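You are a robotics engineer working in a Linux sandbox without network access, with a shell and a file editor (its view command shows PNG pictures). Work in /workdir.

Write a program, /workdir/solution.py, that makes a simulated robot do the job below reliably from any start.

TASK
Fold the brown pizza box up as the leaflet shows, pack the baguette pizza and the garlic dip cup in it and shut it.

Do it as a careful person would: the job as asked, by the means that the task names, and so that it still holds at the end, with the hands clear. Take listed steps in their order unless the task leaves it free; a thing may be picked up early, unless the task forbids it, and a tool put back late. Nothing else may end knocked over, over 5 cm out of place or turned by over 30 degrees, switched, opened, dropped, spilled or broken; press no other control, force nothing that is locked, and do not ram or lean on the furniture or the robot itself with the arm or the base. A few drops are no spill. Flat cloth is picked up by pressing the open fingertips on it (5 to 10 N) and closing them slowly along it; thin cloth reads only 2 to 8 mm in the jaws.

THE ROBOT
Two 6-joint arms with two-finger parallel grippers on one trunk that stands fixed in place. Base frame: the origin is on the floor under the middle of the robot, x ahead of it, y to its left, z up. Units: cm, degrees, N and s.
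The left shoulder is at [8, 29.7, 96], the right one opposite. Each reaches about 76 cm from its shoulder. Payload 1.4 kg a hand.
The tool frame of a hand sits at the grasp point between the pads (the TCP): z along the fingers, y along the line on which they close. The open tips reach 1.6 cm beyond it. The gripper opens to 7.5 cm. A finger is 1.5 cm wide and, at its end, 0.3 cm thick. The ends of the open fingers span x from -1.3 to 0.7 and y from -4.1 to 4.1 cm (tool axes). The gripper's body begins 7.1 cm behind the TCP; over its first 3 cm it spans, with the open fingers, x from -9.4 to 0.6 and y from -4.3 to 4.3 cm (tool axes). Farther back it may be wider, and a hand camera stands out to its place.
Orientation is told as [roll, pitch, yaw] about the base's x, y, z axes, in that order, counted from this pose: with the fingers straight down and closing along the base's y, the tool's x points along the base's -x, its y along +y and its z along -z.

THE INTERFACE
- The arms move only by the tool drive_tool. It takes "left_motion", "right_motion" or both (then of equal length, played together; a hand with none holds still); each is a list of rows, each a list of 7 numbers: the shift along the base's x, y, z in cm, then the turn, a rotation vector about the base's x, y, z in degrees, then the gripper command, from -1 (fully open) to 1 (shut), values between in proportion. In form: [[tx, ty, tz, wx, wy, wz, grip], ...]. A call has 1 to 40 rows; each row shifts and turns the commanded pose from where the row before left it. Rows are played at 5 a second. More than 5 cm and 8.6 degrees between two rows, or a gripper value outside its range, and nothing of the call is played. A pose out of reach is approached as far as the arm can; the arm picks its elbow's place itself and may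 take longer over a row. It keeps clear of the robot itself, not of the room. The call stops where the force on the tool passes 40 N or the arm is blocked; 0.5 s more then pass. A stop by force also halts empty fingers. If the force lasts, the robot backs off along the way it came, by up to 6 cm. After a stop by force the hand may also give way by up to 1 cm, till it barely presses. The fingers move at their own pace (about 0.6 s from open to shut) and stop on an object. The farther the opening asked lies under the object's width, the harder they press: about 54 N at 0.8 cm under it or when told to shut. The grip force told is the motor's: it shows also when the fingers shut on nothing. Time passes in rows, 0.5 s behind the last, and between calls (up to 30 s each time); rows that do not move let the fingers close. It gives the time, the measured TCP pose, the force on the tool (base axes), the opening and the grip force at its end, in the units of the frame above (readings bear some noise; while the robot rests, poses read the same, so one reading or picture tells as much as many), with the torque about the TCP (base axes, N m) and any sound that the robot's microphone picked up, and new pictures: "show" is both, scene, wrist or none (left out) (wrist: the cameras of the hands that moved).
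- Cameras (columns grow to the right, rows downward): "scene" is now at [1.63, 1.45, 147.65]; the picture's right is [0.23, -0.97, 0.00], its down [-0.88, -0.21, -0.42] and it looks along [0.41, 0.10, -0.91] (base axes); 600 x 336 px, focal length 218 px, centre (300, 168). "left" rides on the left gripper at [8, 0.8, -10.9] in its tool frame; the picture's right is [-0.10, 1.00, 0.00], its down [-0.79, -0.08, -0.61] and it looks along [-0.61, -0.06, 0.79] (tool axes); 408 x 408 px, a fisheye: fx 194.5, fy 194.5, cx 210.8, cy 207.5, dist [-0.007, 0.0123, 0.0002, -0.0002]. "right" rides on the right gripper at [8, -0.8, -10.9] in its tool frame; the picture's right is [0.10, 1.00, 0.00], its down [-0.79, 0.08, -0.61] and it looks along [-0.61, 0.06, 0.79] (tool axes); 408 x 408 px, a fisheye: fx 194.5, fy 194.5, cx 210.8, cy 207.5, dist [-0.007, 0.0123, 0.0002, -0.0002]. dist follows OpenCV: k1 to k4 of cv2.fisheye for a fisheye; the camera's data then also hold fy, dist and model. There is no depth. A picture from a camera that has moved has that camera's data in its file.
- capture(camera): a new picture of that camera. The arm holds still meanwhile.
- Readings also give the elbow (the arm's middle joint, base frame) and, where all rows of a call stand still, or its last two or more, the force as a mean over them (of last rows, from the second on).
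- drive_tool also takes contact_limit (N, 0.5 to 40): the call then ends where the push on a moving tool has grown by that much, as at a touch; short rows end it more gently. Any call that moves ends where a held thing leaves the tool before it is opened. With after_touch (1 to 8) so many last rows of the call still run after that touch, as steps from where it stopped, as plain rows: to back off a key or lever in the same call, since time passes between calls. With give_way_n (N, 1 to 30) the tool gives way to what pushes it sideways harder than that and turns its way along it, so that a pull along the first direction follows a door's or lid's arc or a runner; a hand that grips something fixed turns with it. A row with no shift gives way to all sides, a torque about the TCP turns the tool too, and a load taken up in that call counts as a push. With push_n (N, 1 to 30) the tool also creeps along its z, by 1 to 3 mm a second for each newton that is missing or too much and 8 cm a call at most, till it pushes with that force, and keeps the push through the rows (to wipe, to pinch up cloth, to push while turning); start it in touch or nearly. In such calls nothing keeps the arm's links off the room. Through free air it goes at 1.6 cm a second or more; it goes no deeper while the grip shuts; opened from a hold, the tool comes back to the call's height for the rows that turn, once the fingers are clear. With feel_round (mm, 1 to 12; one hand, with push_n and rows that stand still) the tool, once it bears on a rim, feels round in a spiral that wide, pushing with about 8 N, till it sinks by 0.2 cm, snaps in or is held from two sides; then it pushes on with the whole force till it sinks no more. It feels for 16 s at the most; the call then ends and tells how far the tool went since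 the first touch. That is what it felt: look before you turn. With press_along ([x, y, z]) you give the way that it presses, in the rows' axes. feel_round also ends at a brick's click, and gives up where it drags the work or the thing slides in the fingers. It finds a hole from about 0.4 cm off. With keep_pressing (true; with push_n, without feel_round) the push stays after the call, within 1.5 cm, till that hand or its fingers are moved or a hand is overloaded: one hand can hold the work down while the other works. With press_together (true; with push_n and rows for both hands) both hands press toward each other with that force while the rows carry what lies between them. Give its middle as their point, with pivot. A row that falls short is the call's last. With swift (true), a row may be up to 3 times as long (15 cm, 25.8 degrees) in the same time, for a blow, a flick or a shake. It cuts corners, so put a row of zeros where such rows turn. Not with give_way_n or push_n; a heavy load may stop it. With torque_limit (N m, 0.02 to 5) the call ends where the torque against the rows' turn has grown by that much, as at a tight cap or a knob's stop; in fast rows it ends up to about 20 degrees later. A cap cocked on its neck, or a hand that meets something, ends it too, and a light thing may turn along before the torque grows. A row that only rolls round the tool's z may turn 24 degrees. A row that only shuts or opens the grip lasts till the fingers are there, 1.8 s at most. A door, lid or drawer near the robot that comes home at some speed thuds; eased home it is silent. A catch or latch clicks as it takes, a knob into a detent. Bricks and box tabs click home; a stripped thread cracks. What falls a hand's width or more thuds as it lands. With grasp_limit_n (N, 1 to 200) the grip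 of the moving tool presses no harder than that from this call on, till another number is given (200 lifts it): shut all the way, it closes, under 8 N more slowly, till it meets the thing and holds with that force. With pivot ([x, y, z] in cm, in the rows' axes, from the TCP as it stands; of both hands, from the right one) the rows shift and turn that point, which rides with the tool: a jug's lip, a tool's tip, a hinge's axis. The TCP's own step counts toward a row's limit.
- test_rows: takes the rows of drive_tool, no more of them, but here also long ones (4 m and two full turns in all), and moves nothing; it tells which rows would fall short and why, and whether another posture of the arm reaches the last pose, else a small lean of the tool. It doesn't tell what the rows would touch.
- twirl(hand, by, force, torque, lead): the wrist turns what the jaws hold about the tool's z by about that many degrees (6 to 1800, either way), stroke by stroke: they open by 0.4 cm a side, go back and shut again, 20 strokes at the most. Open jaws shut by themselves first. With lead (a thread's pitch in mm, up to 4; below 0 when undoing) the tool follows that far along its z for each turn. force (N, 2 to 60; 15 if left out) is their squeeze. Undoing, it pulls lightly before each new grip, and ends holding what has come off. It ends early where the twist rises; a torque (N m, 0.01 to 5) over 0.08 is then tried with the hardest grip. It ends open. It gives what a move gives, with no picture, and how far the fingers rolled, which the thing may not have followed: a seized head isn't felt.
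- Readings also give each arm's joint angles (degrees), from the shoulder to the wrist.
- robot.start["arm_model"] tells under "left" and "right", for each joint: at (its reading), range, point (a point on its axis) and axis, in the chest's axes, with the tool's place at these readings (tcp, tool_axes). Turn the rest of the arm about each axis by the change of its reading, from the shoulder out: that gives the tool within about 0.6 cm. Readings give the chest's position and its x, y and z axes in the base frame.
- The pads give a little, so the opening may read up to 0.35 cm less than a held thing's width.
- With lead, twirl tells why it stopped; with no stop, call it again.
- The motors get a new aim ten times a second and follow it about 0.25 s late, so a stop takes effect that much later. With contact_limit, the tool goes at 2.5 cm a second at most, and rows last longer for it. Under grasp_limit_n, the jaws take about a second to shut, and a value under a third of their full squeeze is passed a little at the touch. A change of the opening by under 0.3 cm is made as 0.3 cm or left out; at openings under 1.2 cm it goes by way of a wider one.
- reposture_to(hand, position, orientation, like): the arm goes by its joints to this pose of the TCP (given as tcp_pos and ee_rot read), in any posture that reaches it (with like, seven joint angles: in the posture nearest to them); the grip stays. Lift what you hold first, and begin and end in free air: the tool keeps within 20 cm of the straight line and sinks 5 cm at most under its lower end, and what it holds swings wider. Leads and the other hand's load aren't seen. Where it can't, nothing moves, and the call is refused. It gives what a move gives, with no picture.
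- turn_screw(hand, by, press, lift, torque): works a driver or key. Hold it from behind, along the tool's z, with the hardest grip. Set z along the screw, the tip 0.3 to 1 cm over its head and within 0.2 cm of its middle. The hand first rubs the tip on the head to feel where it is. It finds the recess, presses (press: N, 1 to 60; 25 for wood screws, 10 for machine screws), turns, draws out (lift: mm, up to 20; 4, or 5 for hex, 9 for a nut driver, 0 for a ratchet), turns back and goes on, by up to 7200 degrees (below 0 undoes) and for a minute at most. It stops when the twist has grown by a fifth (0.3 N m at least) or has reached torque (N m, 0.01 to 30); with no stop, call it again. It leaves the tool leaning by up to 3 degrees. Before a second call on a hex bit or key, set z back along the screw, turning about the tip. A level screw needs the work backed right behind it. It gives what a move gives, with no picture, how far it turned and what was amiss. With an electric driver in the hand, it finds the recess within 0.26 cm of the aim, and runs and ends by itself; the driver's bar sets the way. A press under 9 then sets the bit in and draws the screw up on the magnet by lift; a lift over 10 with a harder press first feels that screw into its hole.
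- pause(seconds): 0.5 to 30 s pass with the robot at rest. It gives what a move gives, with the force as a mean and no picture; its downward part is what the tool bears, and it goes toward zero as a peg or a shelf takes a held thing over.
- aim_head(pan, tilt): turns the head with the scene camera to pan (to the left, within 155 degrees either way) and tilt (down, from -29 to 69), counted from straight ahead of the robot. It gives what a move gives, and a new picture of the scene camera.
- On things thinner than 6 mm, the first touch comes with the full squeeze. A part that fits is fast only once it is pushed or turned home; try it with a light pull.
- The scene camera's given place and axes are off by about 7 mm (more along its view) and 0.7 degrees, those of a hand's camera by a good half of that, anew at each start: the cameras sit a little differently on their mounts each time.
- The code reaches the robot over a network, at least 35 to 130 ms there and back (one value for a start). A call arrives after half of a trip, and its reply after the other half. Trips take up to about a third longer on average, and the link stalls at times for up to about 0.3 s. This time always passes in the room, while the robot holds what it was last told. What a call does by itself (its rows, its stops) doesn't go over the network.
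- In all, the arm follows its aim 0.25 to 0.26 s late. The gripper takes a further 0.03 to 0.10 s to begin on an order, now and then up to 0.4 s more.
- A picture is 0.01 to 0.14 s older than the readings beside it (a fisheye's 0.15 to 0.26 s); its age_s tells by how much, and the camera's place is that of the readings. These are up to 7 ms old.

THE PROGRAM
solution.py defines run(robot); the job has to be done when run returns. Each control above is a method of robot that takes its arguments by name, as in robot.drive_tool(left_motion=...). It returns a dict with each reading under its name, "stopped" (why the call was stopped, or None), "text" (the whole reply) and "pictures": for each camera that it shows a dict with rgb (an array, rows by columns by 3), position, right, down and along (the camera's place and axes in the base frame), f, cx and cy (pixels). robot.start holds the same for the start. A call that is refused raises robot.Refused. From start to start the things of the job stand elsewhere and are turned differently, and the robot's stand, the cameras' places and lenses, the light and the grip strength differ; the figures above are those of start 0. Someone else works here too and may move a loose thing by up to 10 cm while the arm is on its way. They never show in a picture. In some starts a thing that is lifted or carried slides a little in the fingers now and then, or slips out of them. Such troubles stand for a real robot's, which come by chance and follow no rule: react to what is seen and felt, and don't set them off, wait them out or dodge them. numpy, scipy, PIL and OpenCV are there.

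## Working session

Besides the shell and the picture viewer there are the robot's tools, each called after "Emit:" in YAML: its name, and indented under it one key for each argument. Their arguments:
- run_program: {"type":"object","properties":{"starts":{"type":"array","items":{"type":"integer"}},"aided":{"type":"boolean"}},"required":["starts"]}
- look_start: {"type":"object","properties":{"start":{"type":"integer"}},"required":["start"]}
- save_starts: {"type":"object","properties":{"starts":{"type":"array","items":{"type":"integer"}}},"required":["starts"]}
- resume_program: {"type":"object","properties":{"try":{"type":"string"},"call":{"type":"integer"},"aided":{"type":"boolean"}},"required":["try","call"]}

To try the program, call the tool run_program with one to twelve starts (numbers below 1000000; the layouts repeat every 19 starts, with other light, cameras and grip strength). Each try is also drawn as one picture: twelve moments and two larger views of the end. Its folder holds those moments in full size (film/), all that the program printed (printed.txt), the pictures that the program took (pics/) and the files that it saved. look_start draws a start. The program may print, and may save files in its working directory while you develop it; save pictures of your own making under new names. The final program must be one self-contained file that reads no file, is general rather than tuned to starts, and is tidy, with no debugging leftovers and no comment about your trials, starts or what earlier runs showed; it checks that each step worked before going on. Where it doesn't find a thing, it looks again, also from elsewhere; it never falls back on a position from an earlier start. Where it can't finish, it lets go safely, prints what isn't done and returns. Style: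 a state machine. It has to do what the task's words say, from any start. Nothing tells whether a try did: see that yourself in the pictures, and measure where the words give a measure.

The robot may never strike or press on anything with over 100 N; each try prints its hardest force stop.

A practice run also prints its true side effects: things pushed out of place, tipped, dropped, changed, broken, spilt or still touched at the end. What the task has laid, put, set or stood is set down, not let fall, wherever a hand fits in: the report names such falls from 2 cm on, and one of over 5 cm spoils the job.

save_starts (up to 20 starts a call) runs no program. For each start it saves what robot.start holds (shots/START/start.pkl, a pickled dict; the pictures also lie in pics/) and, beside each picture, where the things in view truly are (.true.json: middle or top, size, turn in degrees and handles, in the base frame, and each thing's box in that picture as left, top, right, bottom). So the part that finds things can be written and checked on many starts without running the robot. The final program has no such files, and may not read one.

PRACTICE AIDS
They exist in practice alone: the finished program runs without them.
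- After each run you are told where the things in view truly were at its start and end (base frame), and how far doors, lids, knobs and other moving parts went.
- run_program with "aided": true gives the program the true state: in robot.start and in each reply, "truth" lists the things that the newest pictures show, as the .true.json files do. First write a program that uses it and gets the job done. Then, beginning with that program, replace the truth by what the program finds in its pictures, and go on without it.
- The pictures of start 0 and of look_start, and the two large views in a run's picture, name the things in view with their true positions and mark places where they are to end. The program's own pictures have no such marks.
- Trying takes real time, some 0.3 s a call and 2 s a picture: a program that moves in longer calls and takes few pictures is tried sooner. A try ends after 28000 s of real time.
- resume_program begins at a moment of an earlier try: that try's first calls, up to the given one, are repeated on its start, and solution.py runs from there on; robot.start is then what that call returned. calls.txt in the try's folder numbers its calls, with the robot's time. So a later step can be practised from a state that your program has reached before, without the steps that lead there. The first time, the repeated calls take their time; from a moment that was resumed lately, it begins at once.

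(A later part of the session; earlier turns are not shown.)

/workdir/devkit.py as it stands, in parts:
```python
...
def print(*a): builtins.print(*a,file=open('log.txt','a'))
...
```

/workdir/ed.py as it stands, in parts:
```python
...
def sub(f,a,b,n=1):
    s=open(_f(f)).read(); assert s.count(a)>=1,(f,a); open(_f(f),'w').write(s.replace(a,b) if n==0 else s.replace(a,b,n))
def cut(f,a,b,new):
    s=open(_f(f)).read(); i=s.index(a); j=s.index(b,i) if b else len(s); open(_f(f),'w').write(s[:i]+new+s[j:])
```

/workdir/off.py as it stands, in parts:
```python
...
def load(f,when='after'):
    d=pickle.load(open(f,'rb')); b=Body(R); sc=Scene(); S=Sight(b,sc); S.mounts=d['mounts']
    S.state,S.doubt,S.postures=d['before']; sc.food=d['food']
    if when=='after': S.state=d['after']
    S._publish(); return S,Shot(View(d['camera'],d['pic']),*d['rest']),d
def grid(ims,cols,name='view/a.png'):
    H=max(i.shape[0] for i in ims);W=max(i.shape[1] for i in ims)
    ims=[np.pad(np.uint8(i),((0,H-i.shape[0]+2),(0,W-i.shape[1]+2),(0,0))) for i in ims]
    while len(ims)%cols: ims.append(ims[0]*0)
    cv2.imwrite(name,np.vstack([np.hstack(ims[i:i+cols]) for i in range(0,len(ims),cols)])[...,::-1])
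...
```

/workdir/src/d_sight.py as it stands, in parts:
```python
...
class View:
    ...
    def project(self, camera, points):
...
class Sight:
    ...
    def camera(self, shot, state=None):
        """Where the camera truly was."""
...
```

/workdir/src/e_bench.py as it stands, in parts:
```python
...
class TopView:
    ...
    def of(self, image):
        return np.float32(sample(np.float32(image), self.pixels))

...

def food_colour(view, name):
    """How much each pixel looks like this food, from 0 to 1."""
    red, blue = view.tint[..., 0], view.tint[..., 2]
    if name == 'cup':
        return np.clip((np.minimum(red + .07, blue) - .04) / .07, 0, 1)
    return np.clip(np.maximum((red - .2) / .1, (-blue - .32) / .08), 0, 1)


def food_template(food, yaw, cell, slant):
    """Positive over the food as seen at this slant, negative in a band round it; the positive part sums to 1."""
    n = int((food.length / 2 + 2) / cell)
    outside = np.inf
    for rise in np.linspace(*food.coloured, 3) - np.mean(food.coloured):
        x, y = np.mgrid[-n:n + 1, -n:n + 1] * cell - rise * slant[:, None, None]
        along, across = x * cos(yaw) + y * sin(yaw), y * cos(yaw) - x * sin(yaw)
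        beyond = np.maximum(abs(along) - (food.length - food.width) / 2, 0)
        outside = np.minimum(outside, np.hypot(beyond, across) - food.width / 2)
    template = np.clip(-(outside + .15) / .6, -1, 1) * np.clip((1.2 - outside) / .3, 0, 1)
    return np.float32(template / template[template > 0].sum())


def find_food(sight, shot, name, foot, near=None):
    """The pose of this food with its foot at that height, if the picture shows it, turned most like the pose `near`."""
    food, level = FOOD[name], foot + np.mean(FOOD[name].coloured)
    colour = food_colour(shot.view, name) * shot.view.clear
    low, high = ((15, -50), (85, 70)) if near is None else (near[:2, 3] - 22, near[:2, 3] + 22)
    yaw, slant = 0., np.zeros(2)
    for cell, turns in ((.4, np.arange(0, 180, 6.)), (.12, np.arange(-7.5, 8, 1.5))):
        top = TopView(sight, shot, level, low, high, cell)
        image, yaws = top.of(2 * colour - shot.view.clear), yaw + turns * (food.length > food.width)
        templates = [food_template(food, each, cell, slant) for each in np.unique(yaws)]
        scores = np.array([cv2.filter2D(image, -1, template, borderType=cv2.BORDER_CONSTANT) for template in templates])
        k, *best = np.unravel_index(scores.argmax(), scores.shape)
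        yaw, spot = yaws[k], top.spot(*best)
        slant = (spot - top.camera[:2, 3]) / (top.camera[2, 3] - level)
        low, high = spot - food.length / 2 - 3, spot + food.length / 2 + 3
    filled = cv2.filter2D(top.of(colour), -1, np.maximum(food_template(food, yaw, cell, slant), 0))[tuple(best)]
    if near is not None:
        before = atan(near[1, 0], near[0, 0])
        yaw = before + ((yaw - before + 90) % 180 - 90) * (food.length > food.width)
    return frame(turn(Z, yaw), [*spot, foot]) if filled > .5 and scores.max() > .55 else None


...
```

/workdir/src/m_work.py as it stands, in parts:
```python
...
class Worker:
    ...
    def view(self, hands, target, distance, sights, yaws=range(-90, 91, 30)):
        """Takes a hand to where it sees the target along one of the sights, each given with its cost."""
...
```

```bash
cd /workdir && sed -n 1,120p src/d_sight.py; cat off.py foodtest.py expo.py devkit.py; cat r.py
```

```text
# ---------------------------------------------------------------- pictures

def blur(image, sigma):
    return cv2.GaussianBlur(image, (0, 0), sigma)


def sample(image, pixels, outside=0.):
    return map_coordinates(image, [pixels[..., 1], pixels[..., 0]], order=1, cval=outside)


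class View:
    """A picture with its lens, and the maps in which card and edges are looked for."""

    def __init__(self, camera, picture):
        self.camera, self.lens = camera, picture
        axes = np.array([picture['right'], picture['down'], picture['along']]).T
        self.given = frame(Rotation.from_matrix(axes).as_matrix(), picture['position'])
        colour = np.log(blur(np.float32(picture['rgb']), .6) + 6)
        rows, columns = np.indices(colour.shape[:2])
        self.light = np.log(np.exp(colour).mean(-1))
        if camera == 'scene':
            grey, dark, self.inside = colour.reshape(-1, 3), np.median(self.light) - .6, rows >= 0
        else:
            grey = colour[335:395, 180:240].reshape(-1, 3)  # the gripper's housing
            dark, self.inside = np.median(grey.mean(1)) + .35, np.hypot(columns - 204, rows - 204) < 212
        self.tint = colour - colour[..., 1:2] - np.median(grey - grey[:, 1:2], 0)
        self.card = np.clip((self.tint[..., 0] - self.tint[..., 2] - .06) / .34, 0, 1)
        self.clear = np.float32(self.inside & ((self.light > dark) | (self.card > .7)))
        self.busy = np.sqrt(blur(sum(g ** 2 for g in np.gradient(self.light)), 1.2))

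    def project(self, camera, points):
        lens, seen = self.lens, place(inverse(camera), points)
        if 'dist' in lens:
            off = np.hypot(seen[..., 0], seen[..., 1]) + 1e-9
            angle = np.arctan2(off, seen[..., 2])
            scale = angle * np.polyval([*lens['dist'][::-1], 1], np.minimum(angle, 1.6) ** 2) / off
        else:
            scale = 1 / np.maximum(seen[..., 2], 1e-3)
        return seen[..., :2] * scale[..., None] * [lens['f'], lens.get('fy', lens['f'])] + [lens['cx'], lens['cy']]

    def fingertip(self, near):
        """The point of the dark finger that ends near this pixel, if it stands out."""
        corner = np.round(near).astype(int) - 18
        patch = cv2.resize(np.exp(self.light[corner[1]:corner[1] + 37, corner[0]:corner[0] + 37]), None, fx=4, fy=4)
        dark, bright = np.percentile(patch[-20:], 5), np.percentile(patch[:50], 20)
        if bright < 1.7 * dark:
            return None
        parts = cv2.connectedComponents(np.uint8(patch < (dark + bright) / 2))[1]
        rows, columns = np.nonzero(parts == np.bincount(parts[-20:][parts[-20:] > 0]).argmax())
        if rows.min() < 4:
            return None
        return corner + (np.array([columns[rows < rows.min() + 8].mean(), rows.min()]) + .5) / 4 - .5


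def behind(balls, eye, points, margin):
    """Tells which of the points the spheres hide from the eye."""
    rays, centres = points - eye, balls[:, :3] - eye
    depth = unit(rays) @ centres.T
    off = np.sqrt(np.maximum((centres ** 2).sum(1) - depth ** 2, 0))
    return ((depth > 3) & (depth < np.linalg.norm(rays, axis=1)[:, None] + 1) & (off < balls[:, 3] + margin)).any(1)


class Edges:
    """The edges of the folded box that an eye can see: against the background (`outer`), or raised rims over card."""
    _rim = [(k, *point, *outward) for k, panel in enumerate(PANELS.values())
            for point, outward in _along_rim(panel.outline, .5, .35)]
    PANEL = np.array(_rim)[:, 0].astype(int)
    POINT, OUTWARD = np.insert(np.array(_rim)[:, 1:3], 2, CARD / 2, 1), np.insert(np.array(_rim)[:, 3:], 2, 0, 1)
    CUT = panel_at(POINT + .15 * OUTWARD) < 0

    def __init__(self, frames, eye):
        """All in the box's frame; `frames` holds the panels' frames in their order."""
        axes = frames[self.PANEL, :3, :3]
        middle = self.placed(frames, self.PANEL, self.POINT)
        outward, face = np.einsum('nij,nj->ni', axes, self.OUTWARD), axes[:, :, 2]
        ray = unit(middle - eye)
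        aside = unit(np.cross(np.cross(face, outward), ray))
        aside *= np.where((aside * outward).sum(1) < 0, -1, 1)[:, None]
        hits = self._hits(frames, eye, middle + .1 * aside)
        hits[self.PANEL, np.arange(len(middle))] = np.inf
        seen = (1 - hits.min(0)) * np.linalg.norm(middle - eye, axis=1) < .35
        covered = [np.isfinite(self._hits(frames, eye, middle + step * aside)).any(0) for step in (.4, 1.)]
        outer, facing = ~covered[0] & ~covered[1], (ray * outward).sum(1) < 0
        keep = seen & (outer | covered[0] & self.CUT & (middle[:, 2] > .8) & (abs((ray * face).sum(1)) > .15))
        rise = np.sign((aside * face).sum(1)) * np.where(facing, np.where(outer, .08, 0), CARD / 2)
        self.panel, self.local, self.outer = self.PANEL[keep], (self.POINT + rise[:, None] * Z)[keep], outer[keep]
        self.along, self.aside = np.cross(face, outward)[keep], aside[keep]
        self.points = self.placed(frames, self.panel, self.local)

    @staticmethod
    def placed(frames, panel, local):
        return np.einsum('nij,nj->ni', frames[panel, :3, :3], local) + frames[panel, :3, 3]

    @staticmethod
    def _hits(frames, eye, targets):
        """For each panel and target, the share of the way at which the ray meets that panel."""
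        start = np.einsum('kji,kj->ki', frames[:, :3, :3], eye - frames[:, :3, 3])[:, None]
        rays = (targets - eye) @ frames[:, :3, :3]
        hits = np.full(rays.shape[:2], np.inf)
        for level in (.03, CARD - .03):
            share = (level - start[..., 2]) / (rays[..., 2] + 1e-9)
            met = (panel_at(start + share[..., None] * rays) == np.arange(len(frames))[:, None]) & (share > 0)
            hits = np.where(met, np.minimum(hits, share), hits)
        return hits


Shot = namedtuple('Shot', 'view read load width hiding')


class Sight:
    """A Kalman filter over the box's place, its folds and the errors of the arms and cameras, fed by pictures."""
    FOLDS = slice(4, 18)  # they follow the box's x, y, z and yaw
    OWN = {'left': slice(18, 43), 'right': slice(43, 68), 'scene': slice(68, 74)}
    FINGERTIP = np.array([.68, .19, TIP])  # as the camera sees it; y counts from the pad

    def __init__(self, body, scene):
        self.body, self.scene = body, scene
        self.state = np.r_[44, 12, scene.table, 0, np.zeros(14), Arm.USUAL, Arm.USUAL, np.zeros(6)]
import glob,sys,time,json,pickle
exec(''.join(open(f).read() for f in sorted(glob.glob('src/*.py'))))
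f2=lambda a,n=2: ' '.join(f'{x:.{n}f}' for x in np.ravel(a))
class R:
    start=pickle.load(open('shots/0/start.pkl','rb'))
def load(f,when='after'):
    d=pickle.load(open(f,'rb')); b=Body(R); sc=Scene(); S=Sight(b,sc); S.mounts=d['mounts']
    S.state,S.doubt,S.postures=d['before']; sc.food=d['food']
    if when=='after': S.state=d['after']
    S._publish(); return S,Shot(View(d['camera'],d['pic']),*d['rest']),d
def grid(ims,cols,name='view/a.png'):
    H=max(i.shape[0] for i in ims);W=max(i.shape[1] for i in ims)
    ims=[np.pad(np.uint8(i),((0,H-i.shape[0]+2),(0,W-i.shape[1]+2),(0,0))) for i in ims]
    while len(ims)%cols: ims.append(ims[0]*0)
    cv2.imwrite(name,np.vstack([np.hstack(ims[i:i+cols]) for i in range(0,len(ims),cols)])[...,::-1])
def overlay(S,sh,d,state=None,scale=2.2,half=110,at=None):
    state=S.state if state is None else state
    panel,_,outer,px,nm=S._edges(sh,state); im=d['pic']['rgb']; im=np.clip(im*(215/np.percentile(im,90)),0,255).astype(np.uint8)
    c=np.int32(sh.view.project(S.camera(sh,state),place(S._box(state),at))) if at is not None else np.array([210,125])
    c=np.clip(c,half,np.array(im.shape[1::-1])-half); o=c-half
    im=cv2.resize(im[o[1]:o[1]+2*half,o[0]:o[0]+2*half],None,fx=scale,fy=scale,interpolation=cv2.INTER_CUBIC)
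    for p,k in zip(px,outer): cv2.circle(im,tuple(np.int32((p-o+.5)*scale)),1,(0,0,255) if k else (255,0,0),-1)
    return np.ascontiguousarray(im[::-1,::-1]) if sh.view.camera!='scene' else im
def with_truth(S,d):
    x=S.state.copy()
    for n,a in d['ang'].items(): x[4+HINGES.index(n)]=a
    return x
def state(f):
    import builtins; builtins.CLASSES=globals()
    n,ang,T,tag,job=pickle.load(open(f,'rb')); job.body.reading=R.start; vars(job.scene).setdefault('packed',set(getattr(job,'packed',()))); return job
def why(job,hand,goals,obstacles):
    arm=job.body.arms[hand]; out=[]
    for g in goals:
        free=arm.command(g.pose); loaded=free if g.force is None else arm.command(g.pose,g.force,g.at); q=joints_of(hand,g.pose)
        hp,ap=arm_balls(hand,q,g.width); B=np.vstack([hp,ap]); bulky=B[B[:,3]>1]
        out.append(f'[L{min(leeway(free),leeway(loaded)):.0f} b{abs(loaded-free).max():.0f} o{gap(B,obstacles):.1f} t{(bulky[:,2]-bulky[:,3]).min()-job.scene.table:.1f}]')
    return ' '.join(out)
def failed(k):
    job=Job(R); v,x=pickle.load(open(f'/tmp/fail{k}.pkl','rb')); job.sight.state=x; job.sight._publish(); vars(job.scene).update(v); return job
# food detector on the first scene shot of each start, with exposure scaled
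exec(open('off.py').read())
import inspect,re
src=open('src/e_bench.py').read(); i=src.index('def find_food'); j=src.index('def first_line')
body=src[i:j]; body=re.sub(r"    return frame\(turn\(Z, yaw\), \[\*spot, foot\]\).*","    return spot,yaw,filled,scores.max()",body).replace('def find_food','def ff'); exec(body)
fs={}
for f in sorted(glob.glob('runs/*/shot_0004.pkl')): fs[int(f.split('start')[1].split('/')[0])]=f
N={'baguette':'baguette pizza','cup':'garlic dip cup'}
gains=[float(g) for g in sys.argv[1:]]
res={}
for k,f in sorted(fs.items()):
    try: S,sh,d=load(f)
    except Exception as e: continue
    if d['camera']!='scene': continue
    for g in gains:
        pic=dict(d['pic'],rgb=np.uint8(np.clip(d['pic']['rgb']*g,0,255))); s2=sh._replace(view=View('scene',pic))
        for n in FOOD:
            if N[n] not in d['T']: continue
            spot,yaw,fi,sc=ff(S,s2,n,S.scene.table); t=d['T'][N[n]]
            e=np.linalg.norm(spot-t['centre'][:2])
            p=np.int32(sh.view.project(S.camera(sh),place(S.scene.box,[0,0,0]))); card=pic['rgb'][p[1]-3:p[1]+4,p[0]-3:p[0]+4].reshape(-1,3).mean(0)
            res.setdefault((n,g),[]).append((fi,sc,e,k,card[0]))
for key,r in res.items():
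    r=np.array(r); print(key,len(r),'filled',f2(np.percentile(r[:,0],[0,5,25,50])),'score',f2(np.percentile(r[:,1],[0,5,25,50])),'err',f2(np.percentile(r[:,2],[50,95,100])),'cardR',f2(np.percentile(r[:,4],[0,10,50,90,100]),0))
    print('   worst',[(int(k),round(a,2),round(b,2),round(e,1),int(c)) for a,b,e,k,c in sorted(r.tolist())[:6]])
exec(open('off.py').read())
rows=[]
for f in glob.glob('shots/*/start.pkl'):
    k=int(f.split('/')[1]); st=pickle.load(open(f,'rb'))
    for c,p in st['pictures'].items():
        im=np.float32(p['rgb']); v=View(c,p); m=v.inside
        b=im[m]; top=b[b.mean(1)>np.percentile(b.mean(1),70)]
        g=im.mean(2); noise=np.median(abs(g-cv2.medianBlur(g,3))[m&(g>np.percentile(g[m],50))&(g<245)]); sharp=np.percentile(abs(cv2.Laplacian(blur(g,.5),-1))[m],99.5)/np.percentile(abs(cv2.Laplacian(blur(g,2),-1))[m],99.5)
        rows.append((k,c,np.percentile(b.mean(1),85),(b.max(1)>252).mean(),np.log(top[:,0].mean()/top[:,2].mean()),noise,sharp))
for c in ('scene','left','right'):
    r=[x for x in rows if x[1]==c]; print(c,len(r))
    for i,n in ((2,'p85'),(3,'clip'),(4,'r/b'),(5,'noise'),(6,'sharp')):
        s=sorted(r,key=lambda x:x[i]); print('  ',n,'low',[(x[0],round(float(x[i]),2)) for x in s[:4]],'med',round(float(s[len(s)//2][i]),2),'high',[(x[0],round(float(x[i]),2)) for x in s[-7:]])

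# ---- dev only
import pickle, os, builtins, time
def print(*a): builtins.print(*a,file=open('log.txt','a'))
f2=lambda a,n=2: ' '.join(f'{x:.{n}f}' for x in np.ravel(a))
SHORT={'left side':'side-','right side':'side+','left front ear':'fear-','right front ear':'fear+','left back ear':'bear-','right back ear':'bear+','front wall':'front','wall top':'top','inner wall':'inner','back wall':'back','lid':'lid','left lid wing':'wing-','right lid wing':'wing+','lid flap':'flap'}
class Spy:
    """wraps the robot: counts calls, keeps truth, prints oddities"""
    def __init__(s,robot,n=0):
        s.r=robot; s.n=n; s.Refused=robot.Refused; s.start=robot.start; s.ang={}; s.T={}; s.t=0; s.take(robot.start)
    def take(s,r):
        t=r.get('truth') or []; s.t=r.get('t',s.t)
        if isinstance(t,dict): t=t['things']
        for a in t:
            n=a['name'].replace('brown pizza box ',''); s.T[n]=a
            if n in SHORT: s.ang[SHORT[n]]=a['now']
    def box(s):
        b=s.T.get('brown pizza box')
        return frame(turn(Z,b['yaw']),[*b['centre'][:2],74]) if b else np.eye(4)
    def __getattr__(s,k):
        f=getattr(s.r,k)
        def g(**a):
            B=s.box(); r=f(**a); s.n+=1; s.take(r); d=step_between(B,s.box())
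            if np.hypot(*d[:2])>.4 or abs(d[5])>2: print(f'  #{s.n} box moved',f2(d[[0,1,5]],1))
            for l in r.get('text','').split('\n'):
                if k!='capture' and l and not l.startswith(('t:','left_','right_','chest','head','left joints','right joints','stops so','picture')): print(f'  #{s.n} !',l[:110])
            return r
        return g
SPY=None
_observe=Sight.observe
def observe(self,shot,*a,**k):
    before=self.state.copy(),self.doubt.copy(),dict(self.postures); t=time.time()
    ok=_observe(self,shot,*a,**k); s=SPY
    if s is None: return ok
    v=shot.view
    if KEEP: pickle.dump(dict(pic=v.lens,camera=v.camera,rest=shot[1:],before=before,after=self.state.copy(),mounts=self.mounts,ang=dict(s.ang),T=dict(s.T),food=dict(self.scene.food)),open(f'shot_{s.n:04d}.pkl','wb'))
    d=step_between(s.box(),self.scene.box)
    off=' '.join(f'{n}={self.scene.angles[n]:.0f}/{s.ang[n]:.0f}~{self.spread(n):.0f}' for n in s.ang if abs(self.scene.angles[n]-s.ang[n])>3)
    if VERBOSE or not ok or off!=getattr(self,'off',''): print(f'  #{s.n} see {v.camera[0]} {"ok" if ok else "NO"}',f2(d[[0,1,2,5]],1) if s.T else '',off)
    self.off=off
    return ok
Sight.observe=observe; KEEP=True; VERBOSE=True
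def state(keys=None):
    s=SPY; old=vars(s).get('old',{}); s.old=dict(s.ang)
    keys=keys.split() if keys else [k for k,v in s.ang.items() if abs(v-old.get(k,0))>1.5]
    return f"#{s.n} "+' '.join(f'{k}={s.ang[k]:.0f}' for k in keys)
def wrap(cls,name,before=None,after=None):
    f=getattr(cls,name)
    def g(self,*a,**k):
        if before: before(self,*a,**k)
        r=f(self,*a,**k)
        if after: after(self,r,*a,**k)
        return r
    setattr(cls,name,g)
def xyy(T): return f2([T[0,3],T[1,3],atan(T[1,0],T[0,0])],1)
wrap(Worker,'slide',lambda s,st: print('SLIDE',xyy(s.scene.box),'->',xyy(st)),lambda s,r,st: print('  slid',xyy(s.scene.box)))
wrap(Worker,'plan_slide',None,lambda s,r,st: print('  slide from',xyy(s.scene.box),r and (r.hand,f2(r.move.grip[:2,3],0),f2(r.move.grip[:3,1],1),f2(r.move.grip[:3,2],1))))
def foodtruth(n):
    t=SPY.T.get({'cup':'garlic dip cup','baguette':'baguette pizza'}[n]); return f2([*t['centre'],t['yaw'],t['tilt']],1) if t else ''
wrap(Worker,'pick',lambda s,h,n,c: print('CARRY',h,n,xyy(c.start),'->',xyy(c.end),'true',foodtruth(n)))
wrap(Worker,'see_food',None,lambda s,r,h,n,**k: print(f'  #{SPY.n} food',n,k or '',r is not None and xyy(r),'true',foodtruth(n)))
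wrap(Worker,'check_held',lambda s,h,n: print(f'  #{SPY.n} held',h,s.body.width(h),s.body.squeeze(h),f2(s.body.pose(h)[:3,2],1),'true',foodtruth(n)))
wrap(Stroke,'anchor',None,lambda s,r,p,w: print(f'STROKE #{SPY.n} t{SPY.t:.0f} from {s.bend:.0f} end {s.end:.0f}',f2(s.choices,1),f'inset {s.inset:.2f} z {s.tip[2]-s.crease[2]:.2f} skew {s.skew:.1f}'))
wrap(Stroke,'feel',None,lambda s,r,p,w: print(f'  felt {s.inset:.2f}'))
wrap(Stroke,'gain',lambda s: vars(s).get('told') or (print('  ->',state()),setattr(s,'told',1)))
def save(tag,job):
    body=job.body; r,rd=body.robot,body.reading; body.robot=body.reading=None
    class P(pickle.Pickler):
        def reducer_override(self,o):
            if isinstance(o,type) and o.__name__ in globals() and globals()[o.__name__] is o: return eval,('__import__("builtins").CLASSES["%s"]'%o.__name__,)
            return NotImplemented
    P(open(f'state_{SPY.n}.pkl','wb')).dump((SPY.n,SPY.ang,SPY.T,tag,job)); body.robot,body.reading=r,rd
    print(f'=== {tag} at #{SPY.n} t={SPY.t:.0f}',state())
def begin(robot,run=None):
    global SPY,JOB
    SPY=Spy(robot); builtins.CLASSES=globals()
    if robot.start['t']==0: JOB=Job(SPY); return JOB,'survey'
    def miss(r):
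        j=pickle.load(open(f'/workdir/runs/{r[0]}/state_{r[1]}.pkl','rb'))[4]
        return sum(np.linalg.norm(j.body.aim[h][:3,3]-robot.start[h+'_tcp_pos']) for h in HANDS)+abs(float([l.split()[1] for l in open(f'/workdir/runs/{r[0]}/calls.txt') if l.split()[0]==str(r[1])][0])-robot.start['t'])/5
    if isinstance(run,list): run=min(run,key=miss)
    SPY.n,SPY.ang,SPY.T,tag,JOB=pickle.load(open(f'/workdir/runs/{run[0]}/state_{run[1]}.pkl','rb')); SPY.take(SPY.start)
    vars(JOB).setdefault("misses",Counter()); JOB.body.robot,JOB.body.reading=SPY,SPY.start; vars(JOB.scene).setdefault('packed',set(getattr(JOB,'packed',())))
    return JOB,tag
class Until(Exception): pass
def go(robot,until,run=None):
    job,st=begin(robot,run)
    def after(s,r):
        save(r,s)
        if r==until!='done': raise Until
    for n in STEPS+('recover',): wrap(Job,n,None,after)
    try: job.work(st); print('END',f't={SPY.t:.0f}',state(' '.join(SPY.ang)))
    except Until: pass
    except Exception as e: oops(e); return None
    return job
def away(): SPY.aim_head(pan=150,tilt=-25)
def oops(e):
    import traceback
    print('CRASH',repr(e),' < '.join(f'{f.name}: {f.line[:70]}' for f in traceback.extract_tb(e.__traceback__)[::-1][:3]))
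wrap(Folder,'sweep_ear',None,lambda s,r,e,*a: print('EAR',e,state()))
import re
ROLLING=[0]
wrap(Folder,'roll_over',lambda s: ROLLING.__setitem__(0,1))
wrap(Folder,'press_tabs',None,lambda s,r: ROLLING.__setitem__(0,0))
def _tell(b,r,h,*a,**k):
    if ROLLING[0] and JOB.holding and JOB.step=='roll_front':
        T=inverse(SPY.box())@b.pose(h)
        print('   R',h[0],re.sub('[a-z+-]+=','',state('front top inner')),'|',re.sub(r'#\S+|[a-z+-]+=','',state('side+ side- fear+ fear-')),'tip',f2(place(T,[0,0,TIP]),1),'lean',f2(atan(T[1,2],-T[2,2]),0),'w',b.width(h),b.squeeze(h),'F',f2(b.force(h),0),'c',b.clicks)
wrap(Body,'_play',None,_tell)
wrap(Folder,'plan_ridge',None,lambda s,r,av,l,*a: l<0 and print('  RIDGE',a,r and r.move.spot[0]))
_hold=Worker.hold
def hold(self,o):
    try: return _hold(self,o)
    except Setback as e: print('  hold:',e); raise
Worker.hold=hold
def _shut_tell(b,r,h,*a,**k):
    if SHUTTING[0] and (JOB.holding or SHUTTING[0]>1):
        SHUTTING[0]=2; B=SPY.box(); T=inverse(B)@b.pose('left'); H=inverse(B)@b.pose('right'); w=b.width('left')
        tips=sorted([place(T,[0,s*w/2,TIP]) for s in (-1,1)],key=lambda p:p[1])
        print('   S',h[0],re.sub('[a-z+-]+=','',state('back lid flap')),'box',xyy(B),'front',f2(tips[0],1),'rear',f2(tips[1][1:],1),'sq',b.squeeze('left'),'F',f2(b.force('left'),0),'| hold',f2(place(H,[0,0,TIP]),1),'F',f2(b.force('right'),0))
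SHUTTING=[0]
wrap(Folder,'shut_lid',lambda s: SHUTTING.__setitem__(0,1),lambda s,r: SHUTTING.__setitem__(0,0))
wrap(Body,'_play',None,_shut_tell)
_reconsider=Sight.reconsider
def reconsider(self,shot,g):
    global SPY
    s,SPY=SPY,None; before=self.state.copy(),self.doubt.copy(),dict(self.postures)
    ok=_reconsider(self,shot,g); SPY=s; v=shot.view
    pickle.dump(dict(pic=v.lens,camera=v.camera,rest=shot[1:],before=before,after=self.state.copy(),mounts=self.mounts,ang=dict(s.ang),T=dict(s.T),food=dict(self.scene.food)),open(f'shot_{s.n:04d}.pkl','wb'))
    print(f'  #{s.n} find',ok,f2(step_between(s.box(),self.scene.box)[[0,1,2,5]],1),' '.join(f'{n}={self.scene.angles[n]:.0f}/{s.ang[n]:.0f}' for n in s.ang if abs(self.scene.angles[n]-s.ang[n])>4 and n not in self.locked))
    return ok
Sight.reconsider=reconsider
EARING=[None]
wrap(Folder,'sweep_ear',lambda s,e,*a: EARING.__setitem__(0,e),lambda s,r,*a: EARING.__setitem__(0,None))
def _ear_tell(b,r,h,*a,**k):
    e=EARING[0]
    if e and TELL_EARS and JOB.holding and h not in JOB.holding:
        T=inverse(SPY.box())@b.pose(h)
        print('   E',h[0],state(e+' side'+e[-1]),'est',f2([JOB.scene.angles[e],JOB.scene.angles['side'+e[-1]]],0),'tip',f2(place(T,[0,0,TIP]),1),'z',f2(T[:3,2],2),'x',f2(T[:3,0],1),'F',f2(b.force(h),0))
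wrap(Body,'_play',None,_ear_tell); TELL_EARS=False
wrap(Worker,'reseat',None,lambda s,r,h: print('  reseat',f2(s.holding[h].spot,1),'bears',f2(s.holding[h].bearing(s.body.pose(h)),1)))
Body.force=lambda s,h: np.array(s.reading[h+'_force'])
VERBOSE=False
RUNS=[('088_start82',314),('088_start83',328),('088_start84',327),('088_start85',309),('088_start86',349),('088_start87',346),('088_start89',288),('088_start90',293),('088_start91',413),('088_start92',361),('088_start96',343),('088_start97',312)]
def _lid_tell(b,r,h,*a,**k):
    if JOB.step in('raise_back','fold_lid') and JOB.holding and h=='left' and b.pose('left')[2,3]<106:
        A={**JOB.scene.angles,**SPY.ang}; L=JOB.scene.box@panel_frames(A)['lid']; T=inverse(L)@b.pose(h)
        print('   L',re.sub('[a-z+-]+=','',state('back lid flap wing+ wing-')),'yaw',xyy(SPY.box()).split()[2],'tip',f2(place(T,[0,0,TIP]),1),'z',f2(T[:3,2],1),'y',f2(T[:3,1],1),'w',b.width(h),b.squeeze(h),'F',f2(b.force(h),0))
wrap(Body,'_play',None,_lid_tell)
def _plan(s,r,*a):
    if r: m=r[0].move; print('PLAN',type(m).__name__,xyy(s.scene.box),{k:(np.round(v,0).tolist()) for k,v in vars(m).items() if k in('end','carry','slants','roll','flip','opened','bend','flap','first','way_in')})
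wrap(Folder,'with_floor_held',None,_plan)
wrap(Folder,'fold_in',None,lambda s,r,n,*a: save('fold_lid',s))
def run(robot): go(robot,'done')
```

```bash
cd /workdir && ls runs/111_start25 | head -50; for d in runs/111_start*; do echo == $d; grep -i -E "FOOD|food|Setback|no free" $d/log.txt | cut -c1-170 | head -12; done
```

```text
calls.txt
film
film.png
log.txt
pics
printed.txt
shot_0004.pkl
shot_0006.pkl
shot_0008.pkl
shot_0010.pkl
shot_0012.pkl
shot_0015.pkl
shot_0017.pkl
shot_0019.pkl
shot_0021.pkl
shot_0023.pkl
shot_0025.pkl
shot_0027.pkl
shot_0029.pkl
shot_0031.pkl
shot_0033.pkl
shot_0036.pkl
shot_0039.pkl
shot_0042.pkl
solution.py
state_23.pkl
== runs/111_start1001
FOOD ['baguette', 'cup'] edges 29.0 -23.0
  #33 food baguette  39.4 -15.4 109.5 true 39.5 -15.5 75.3 109.0 0.0
  #36 food baguette  39.5 -15.5 109.5 true 39.5 -15.5 75.3 109.0 0.0
  #38 food cup  62.1 -10.7 0.0 true 62.0 -10.5 75.4 31.0 0.0
  #40 food cup  62.0 -10.5 0.0 true 62.0 -10.5 75.4 31.0 0.0
== runs/111_start1019
FOOD ['baguette', 'cup'] edges 35.0 -17.5
  #33 food baguette  46.8 -7.3 -160.5 true 46.9 -7.4 75.3 -160.0 0.0
  #36 food baguette  46.9 -7.4 -160.5 true 46.9 -7.4 75.3 -160.0 0.0
  #38 food cup  65.3 2.4 0.0 true 65.4 2.3 75.4 54.0 0.0
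  #40 food cup  65.5 2.3 0.0 true 65.4 2.3 75.4 54.0 0.0
== runs/111_start1057
FOOD ['cup', 'baguette'] edges 34.5 -17.5
  #33 food baguette  46.8 -7.2 -160.5 true 46.9 -7.4 75.3 -160.0 0.0
  #36 food baguette  46.9 -7.2 -160.5 true 46.9 -7.4 75.3 -160.0 0.0
  #38 food cup  65.5 2.5 0.0 true 65.4 2.3 75.4 54.0 0.0
  #40 food cup  65.5 2.4 0.0 true 65.4 2.3 75.4 54.0 0.0
== runs/111_start1059
FOOD ['baguette', 'cup'] edges 29.5 -27.0
  #33 food baguette  43.0 -18.2 150.0 true 42.9 -18.7 75.3 151.0 0.0
  #36 food baguette  42.8 -18.6 150.0 true 42.9 -18.7 75.3 151.0 0.0
  #38 food cup  59.7 -14.0 0.0 true 59.8 -13.9 75.4 -13.0 0.0
  #40 food cup  59.7 -13.6 0.0 true 59.8 -13.9 75.4 -13.0 0.0
== runs/111_start1070
FOOD ['cup', 'baguette'] edges 24.5 -17.0
  #33 food baguette  36.8 -10.2 48.0 true 37.0 -10.3 75.3 50.0 0.0
  #36 food baguette  37.0 -10.1 49.5 true 37.0 -10.3 75.3 50.0 0.0
  #39 food cup  60.4 -10.3 0.0 true 60.5 -10.5 75.4 -176.0 0.0
  #42 food cup  60.6 -10.3 0.0 true 60.5 -10.5 75.4 -176.0 0.0
== runs/111_start1089
FOOD ['baguette', 'cup'] edges 25.0 -17.5
  #33 food baguette  36.9 -10.4 49.5 true 37.0 -10.3 75.3 50.0 0.0
  #36 food baguette  37.0 -10.3 49.5 true 37.0 -10.3 75.3 50.0 0.0
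  #39 food cup  60.7 -10.6 0.0 true 60.5 -10.5 75.4 -176.0 0.0
  #42 food cup  61.1 -10.3 0.0 true 60.5 -10.5 75.4 -176.0 0.0
== runs/111_start1099
FOOD ['cup', 'baguette'] edges 19.0 -18.0
  #33 food baguette  49.4 -10.3 19.5 true 49.3 -10.5 75.3 20.0 0.0
  #36 food baguette  49.3 -10.2 19.5 true 49.3 -10.5 75.3 20.0 0.0
  #38 food cup  52.4 -1.0 0.0 true 52.3 -1.1 75.4 179.0 0.0
  #40 food cup  52.3 -0.9 0.0 true 52.3 -1.1 75.4 179.0 0.0
== runs/111_start1106
FOOD ['baguette', 'cup'] edges 25.5 -13.0
  #31 food baguette  40.7 -1.2 18.0 true 40.6 -1.4 75.3 18.0 0.0
  #34 food baguette  40.6 -1.2 18.0 true 40.6 -1.4 75.3 18.0 0.0
  #37 food cup  59.3 -0.2 0.0 true 59.2 -0.4 75.4 -167.0 0.0
  #40 food cup  59.3 0.0 0.0 true 59.2 -0.4 75.4 -167.0 0.0
== runs/111_start1108
FOOD ['baguette', 'cup'] edges 25.0 -17.5
  #33 food baguette  37.1 -10.2 49.5 true 37.0 -10.4 75.3 50.0 0.0
  #36 food baguette  37.1 -10.3 49.5 true 37.0 -10.4 75.3 50.0 0.0
  #39 food cup  60.6 -10.4 0.0 true 60.4 -10.5 75.4 -176.0 0.0
  #42 food cup  60.8 -10.4 0.0 true 60.4 -10.5 75.4 -176.0 0.0
== runs/111_start1128
FOOD ['cup', 'baguette'] edges 19.5 -18.0
  #33 food baguette  38.7 -2.8 3.0 true 38.6 -3.0 75.3 3.0 0.0
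  #36 food baguette  38.6 -2.9 3.0 true 38.6 -3.0 75.3 3.0 0.0
  #39 food cup  39.3 -14.9 0.0 true 39.2 -15.0 75.4 -1.0 0.0
  #42 food cup  39.1 -14.9 0.0 true 39.2 -15.0 75.4 -1.0 0.0
== runs/111_start147
FOOD ['cup'] edges 29.0 -27.5
  #33 food baguette  43.0 -18.5 150.0 true 42.9 -18.7 75.3 151.0 0.0
  #36 food baguette  43.1 -18.6 150.0 true 42.9 -18.7 75.3 151.0 0.0
  #38 food cup  60.0 -14.0 0.0 true 59.8 -13.9 75.4 -13.0 0.0
  #40 food cup  59.8 -13.7 0.0 true 59.8 -13.9 75.4 -13.0 0.0
== runs/111_start25
FOOD ['cup', 'baguette'] edges 25.0 -18.0
  #33 food baguette  36.9 -10.3 49.5 true 37.0 -10.4 75.3 50.0 0.0
  #36 food baguette  37.0 -10.3 49.5 true 37.0 -10.4 75.3 50.0 0.0
  #39 food cup  60.6 -10.6 0.0 true 60.4 -10.5 75.4 -176.0 0.0
  #42 food cup  60.8 -10.4 0.0 true 60.4 -10.5 75.4 -176.0 0.0
```

```bash
cd /workdir && cat > t.py <<'E'
exec(open('off.py').read())
ims=[]
for k in (147,25,1057,1099,1128):
    S,sh,d=load(f'runs/111_start{k}/shot_0004.pkl')
    for n,N in (('baguette','baguette pizza'),('cup','garlic dip cup')):
        c=np.int32(sh.view.project(S.camera(sh),np.array(d['T'][N]['centre'])))
        h=28 if n=='baguette' else 14
        sl=np.s_[c[1]-h:c[1]+h,c[0]-h:c[0]+h]
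        ims.append(cv2.resize(d['pic']['rgb'][sl],(200,200),interpolation=cv2.INTER_NEAREST))
        ims.append(cv2.resize(np.uint8(255*food_colour(sh.view,n)[sl])[...,None].repeat(3,2),(200,200),interpolation=cv2.INTER_NEAREST))
        if n=='cup':
            t=np.uint8(np.clip(128+sh.view.tint[sl]*600,0,255)); ims.append(cv2.resize(t,(200,200),interpolation=cv2.INTER_NEAREST))
            print(k,d['pic']['rgb'][c[1]-2:c[1]+1,c[0]-1:c[0]+2].reshape(-1,3).mean(0), d['pic']['rgb'][c[1]+11:c[1]+14,c[0]-1:c[0]+2].reshape(-1,3).mean(0))
grid(ims,5)
E
python3 t.py
```

```text
147 [254.44444444 241.11111111 254.22222222] [254.66666667 251.         235.77777778]
25 [195.55555556 184.66666667 192.55555556] [254.77777778 254.11111111 246.        ]
1057 [216.88888889 191.22222222 235.        ] [218.66666667 218.22222222 216.77777778]
1099 [210.22222222 184.22222222 226.88888889] [207.         205.77777778 196.44444444]
1128 [109.44444444  98.22222222 118.11111111] [147.22222222 144.         137.66666667]
```

View /workdir/view/a.png

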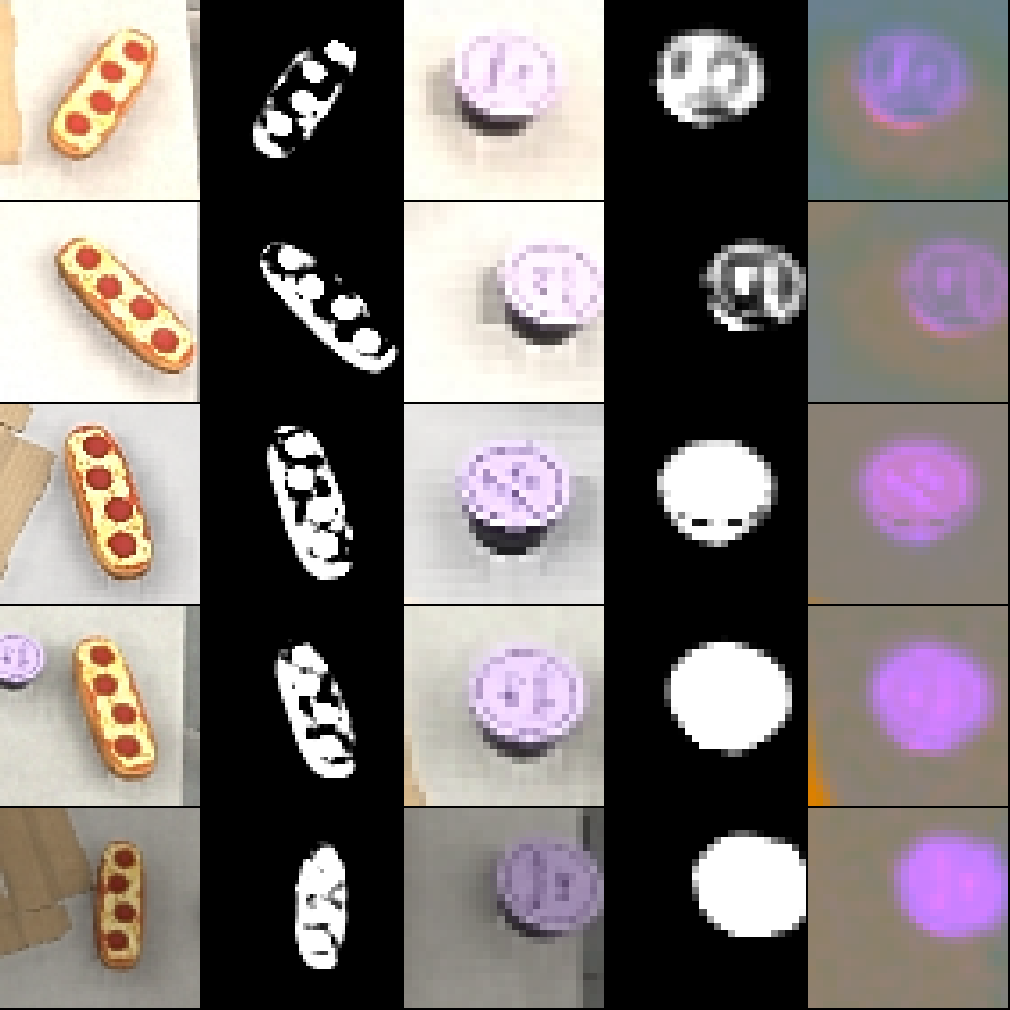

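```bash
cd /workdir && cat ed.py && cat > e.py <<'E'
from ed import *
sub('d_',"""        self.busy = np.sqrt(""","""        self.glare = colour.max(-1) > np.log(248)
        self.busy = np.sqrt(""")
cut('e_','def food_colour','def food_template','''def food_colour(view, name, top):
    """How much each cell of a top view looks like this food, from 0 to 1."""
    red, blue = view.tint[..., 0], view.tint[..., 2]
    if name == 'cup':
        colour = (np.minimum(red + .07, blue) - .04) / .07
    else:
        colour = np.maximum((red - .2) / .1, (-blue - .32) / .08)
    colour = top.of(np.clip(colour, 0, 1) * view.clear)
    # Overexposure washes the colour out, so such patches count where the colour encloses them.
    disc = cv2.getStructuringElement(cv2.MORPH_ELLIPSE, (2 * round(1.2 / top.cell) + 1,) * 2)
    return np.where(top.of(view.glare) > .5, cv2.morphologyEx(colour, cv2.MORPH_CLOSE, disc), colour)


''')
sub('e_',"""    colour = food_colour(shot.view, name) * shot.view.clear
""","")
sub('e_',"""        image, yaws = top.of(2 * colour - shot.view.clear), yaw + turns * (food.length > food.width)
""","""        colour = food_colour(shot.view, name, top)
        image, yaws = 2 * colour - top.of(shot.view.clear), yaw + turns * (food.length > food.width)
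""")
sub('e_',"cv2.filter2D(top.of(colour), -1,","cv2.filter2D(colour, -1,")
E
python3 e.py; sed -n 22,72p src/e_bench.py; time python3 foodtest.py 1 1.15 1.3
```

```text
import glob as _g
def _f(f): return _g.glob('src/'+f+'*')[0]
def sub(f,a,b,n=1):
    s=open(_f(f)).read(); assert s.count(a)>=1,(f,a); open(_f(f),'w').write(s.replace(a,b) if n==0 else s.replace(a,b,n))
def cut(f,a,b,new):
    s=open(_f(f)).read(); i=s.index(a); j=s.index(b,i) if b else len(s); open(_f(f),'w').write(s[:i]+new+s[j:])
        hidden = behind(balls, self.camera[:3, 3], near.reshape(-1, 3), margin).reshape(near.shape[:2])
        return np.kron(hidden, np.ones((4, 4), bool))[:self.points.shape[0], :self.points.shape[1]]


def food_colour(view, name, top):
    """How much each cell of a top view looks like this food, from 0 to 1."""
    red, blue = view.tint[..., 0], view.tint[..., 2]
    if name == 'cup':
        colour = (np.minimum(red + .07, blue) - .04) / .07
    else:
        colour = np.maximum((red - .2) / .1, (-blue - .32) / .08)
    colour = top.of(np.clip(colour, 0, 1) * view.clear)
    # Overexposure washes the colour out, so such patches count where the colour encloses them.
    disc = cv2.getStructuringElement(cv2.MORPH_ELLIPSE, (2 * round(1.2 / top.cell) + 1,) * 2)
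    return np.where(top.of(view.glare) > .5, cv2.morphologyEx(colour, cv2.MORPH_CLOSE, disc), colour)


def food_template(food, yaw, cell, slant):
    """Positive over the food as seen at this slant, negative in a band round it; the positive part sums to 1."""
    n = int((food.length / 2 + 2) / cell)
    outside = np.inf
    for rise in np.linspace(*food.coloured, 3) - np.mean(food.coloured):
        x, y = np.mgrid[-n:n + 1, -n:n + 1] * cell - rise * slant[:, None, None]
        along, across = x * cos(yaw) + y * sin(yaw), y * cos(yaw) - x * sin(yaw)
        beyond = np.maximum(abs(along) - (food.length - food.width) / 2, 0)
        outside = np.minimum(outside, np.hypot(beyond, across) - food.width / 2)
    template = np.clip(-(outside + .15) / .6, -1, 1) * np.clip((1.2 - outside) / .3, 0, 1)
    return np.float32(template / template[template > 0].sum())


def find_food(sight, shot, name, foot, near=None):
    """The pose of this food with its foot at that height, if the picture shows it, turned most like the pose `near`."""
    food, level = FOOD[name], foot + np.mean(FOOD[name].coloured)
    low, high = ((15, -50), (85, 70)) if near is None else (near[:2, 3] - 22, near[:2, 3] + 22)
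    yaw, slant = 0., np.zeros(2)
    for cell, turns in ((.4, np.arange(0, 180, 6.)), (.12, np.arange(-7.5, 8, 1.5))):
        top = TopView(sight, shot, level, low, high, cell)
        colour = food_colour(shot.view, name, top)
        image, yaws = 2 * colour - top.of(shot.view.clear), yaw + turns * (food.length > food.width)
        templates = [food_template(food, each, cell, slant) for each in np.unique(yaws)]
        scores = np.array([cv2.filter2D(image, -1, template, borderType=cv2.BORDER_CONSTANT) for template in templates])
        k, *best = np.unravel_index(scores.argmax(), scores.shape)
        yaw, spot = yaws[k], top.spot(*best)
        slant = (spot - top.camera[:2, 3]) / (top.camera[2, 3] - level)
        low, high = spot - food.length / 2 - 3, spot + food.length / 2 + 3
    filled = cv2.filter2D(colour, -1, np.maximum(food_template(food, yaw, cell, slant), 0))[tuple(best)]
    if near is not None:
        before = atan(near[1, 0], near[0, 0])
        yaw = before + ((yaw - before + 90) % 180 - 90) * (food.length > food.width)
    return frame(turn(Z, yaw), [*spot, foot]) if filled > .5 and scores.max() > .55 else None

('baguette', 1.0) 90 filled 0.70 0.80 0.84 0.86 score 0.96 1.18 1.25 1.30 err 0.86 1.60 1.99 cardR 136 168 187 213 254
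   worst [(1059, 0.7, 1.0, 1.6, 213), (75, 0.71, 0.96, 0.6, 176), (70, 0.75, 1.06, 1.0, 160), (147, 0.77, 1.15, 0.5, 254), (133, 0.8, 1.2, 1.0, 178), (88, 0.8, 1.18, 1.3, 168)]
('cup', 1.0) 90 filled 0.79 0.99 1.00 1.00 score 1.51 1.60 1.65 1.69 err 0.77 1.70 2.00 cardR 136 168 187 213 254
   worst [(25, 0.79, 1.51, 1.6, 249), (147, 0.92, 1.75, 0.6, 254), (1057, 0.99, 1.79, 0.9, 221), (1059, 0.99, 1.8, 1.3, 213), (1089, 0.99, 1.82, 0.5, 219), (134, 0.99, 1.69, 1.2, 205)]
('baguette', 1.15) 90 filled 0.71 0.81 0.86 0.89 score 1.03 1.21 1.30 1.36 err 0.86 1.66 1.99 cardR 157 193 215 244 255
   worst [(1059, 0.71, 1.03, 1.6, 244), (75, 0.75, 1.05, 0.6, 202), (70, 0.77, 1.11, 1.0, 184), (14, 0.8, 1.19, 0.8, 223), (147, 0.81, 1.23, 0.5, 255), (134, 0.81, 1.18, 1.0, 235)]
('cup', 1.15) 90 filled 0.00 0.92 0.99 1.00 score 0.77 1.59 1.65 1.69 err 0.77 1.74 42.24 cardR 157 193 215 244 255
   worst [(25, 0.0, 0.77, 42.2, 255), (147, 0.33, 0.83, 1.1, 255), (1059, 0.84, 1.62, 1.5, 244), (1057, 0.87, 1.65, 0.6, 252), (134, 0.91, 1.65, 1.5, 235), (1089, 0.93, 1.79, 0.4, 251)]
('baguette', 1.3) 90 filled 0.74 0.79 0.86 0.89 score 1.05 1.17 1.31 1.37 err 0.89 1.70 1.99 cardR 177 218 243 255 255
   worst [(134, 0.74, 1.05, 1.1, 255), (1059, 0.75, 1.11, 1.7, 255), (147, 0.76, 1.13, 0.5, 255), (19, 0.78, 1.17, 0.9, 251), (14, 0.79, 1.18, 0.8, 252), (55, 0.8, 1.2, 1.0, 245)]
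('cup', 1.3) 90 filled 0.00 0.48 0.92 0.98 score 0.67 1.14 1.63 1.70 err 0.75 2.02 42.01 cardR 177 218 243 255 255
   worst [(147, 0.0, 0.67, 30.5, 255), (25, 0.0, 0.76, 42.0, 255), (134, 0.39, 0.99, 1.5, 255), (1059, 0.45, 1.1, 2.1, 255), (1001, 0.47, 1.18, 2.3, 255), (129, 0.48, 1.1, 2.0, 255)]
real	1m1.318s
user	0m59.258s
sys	0m0.256s
```

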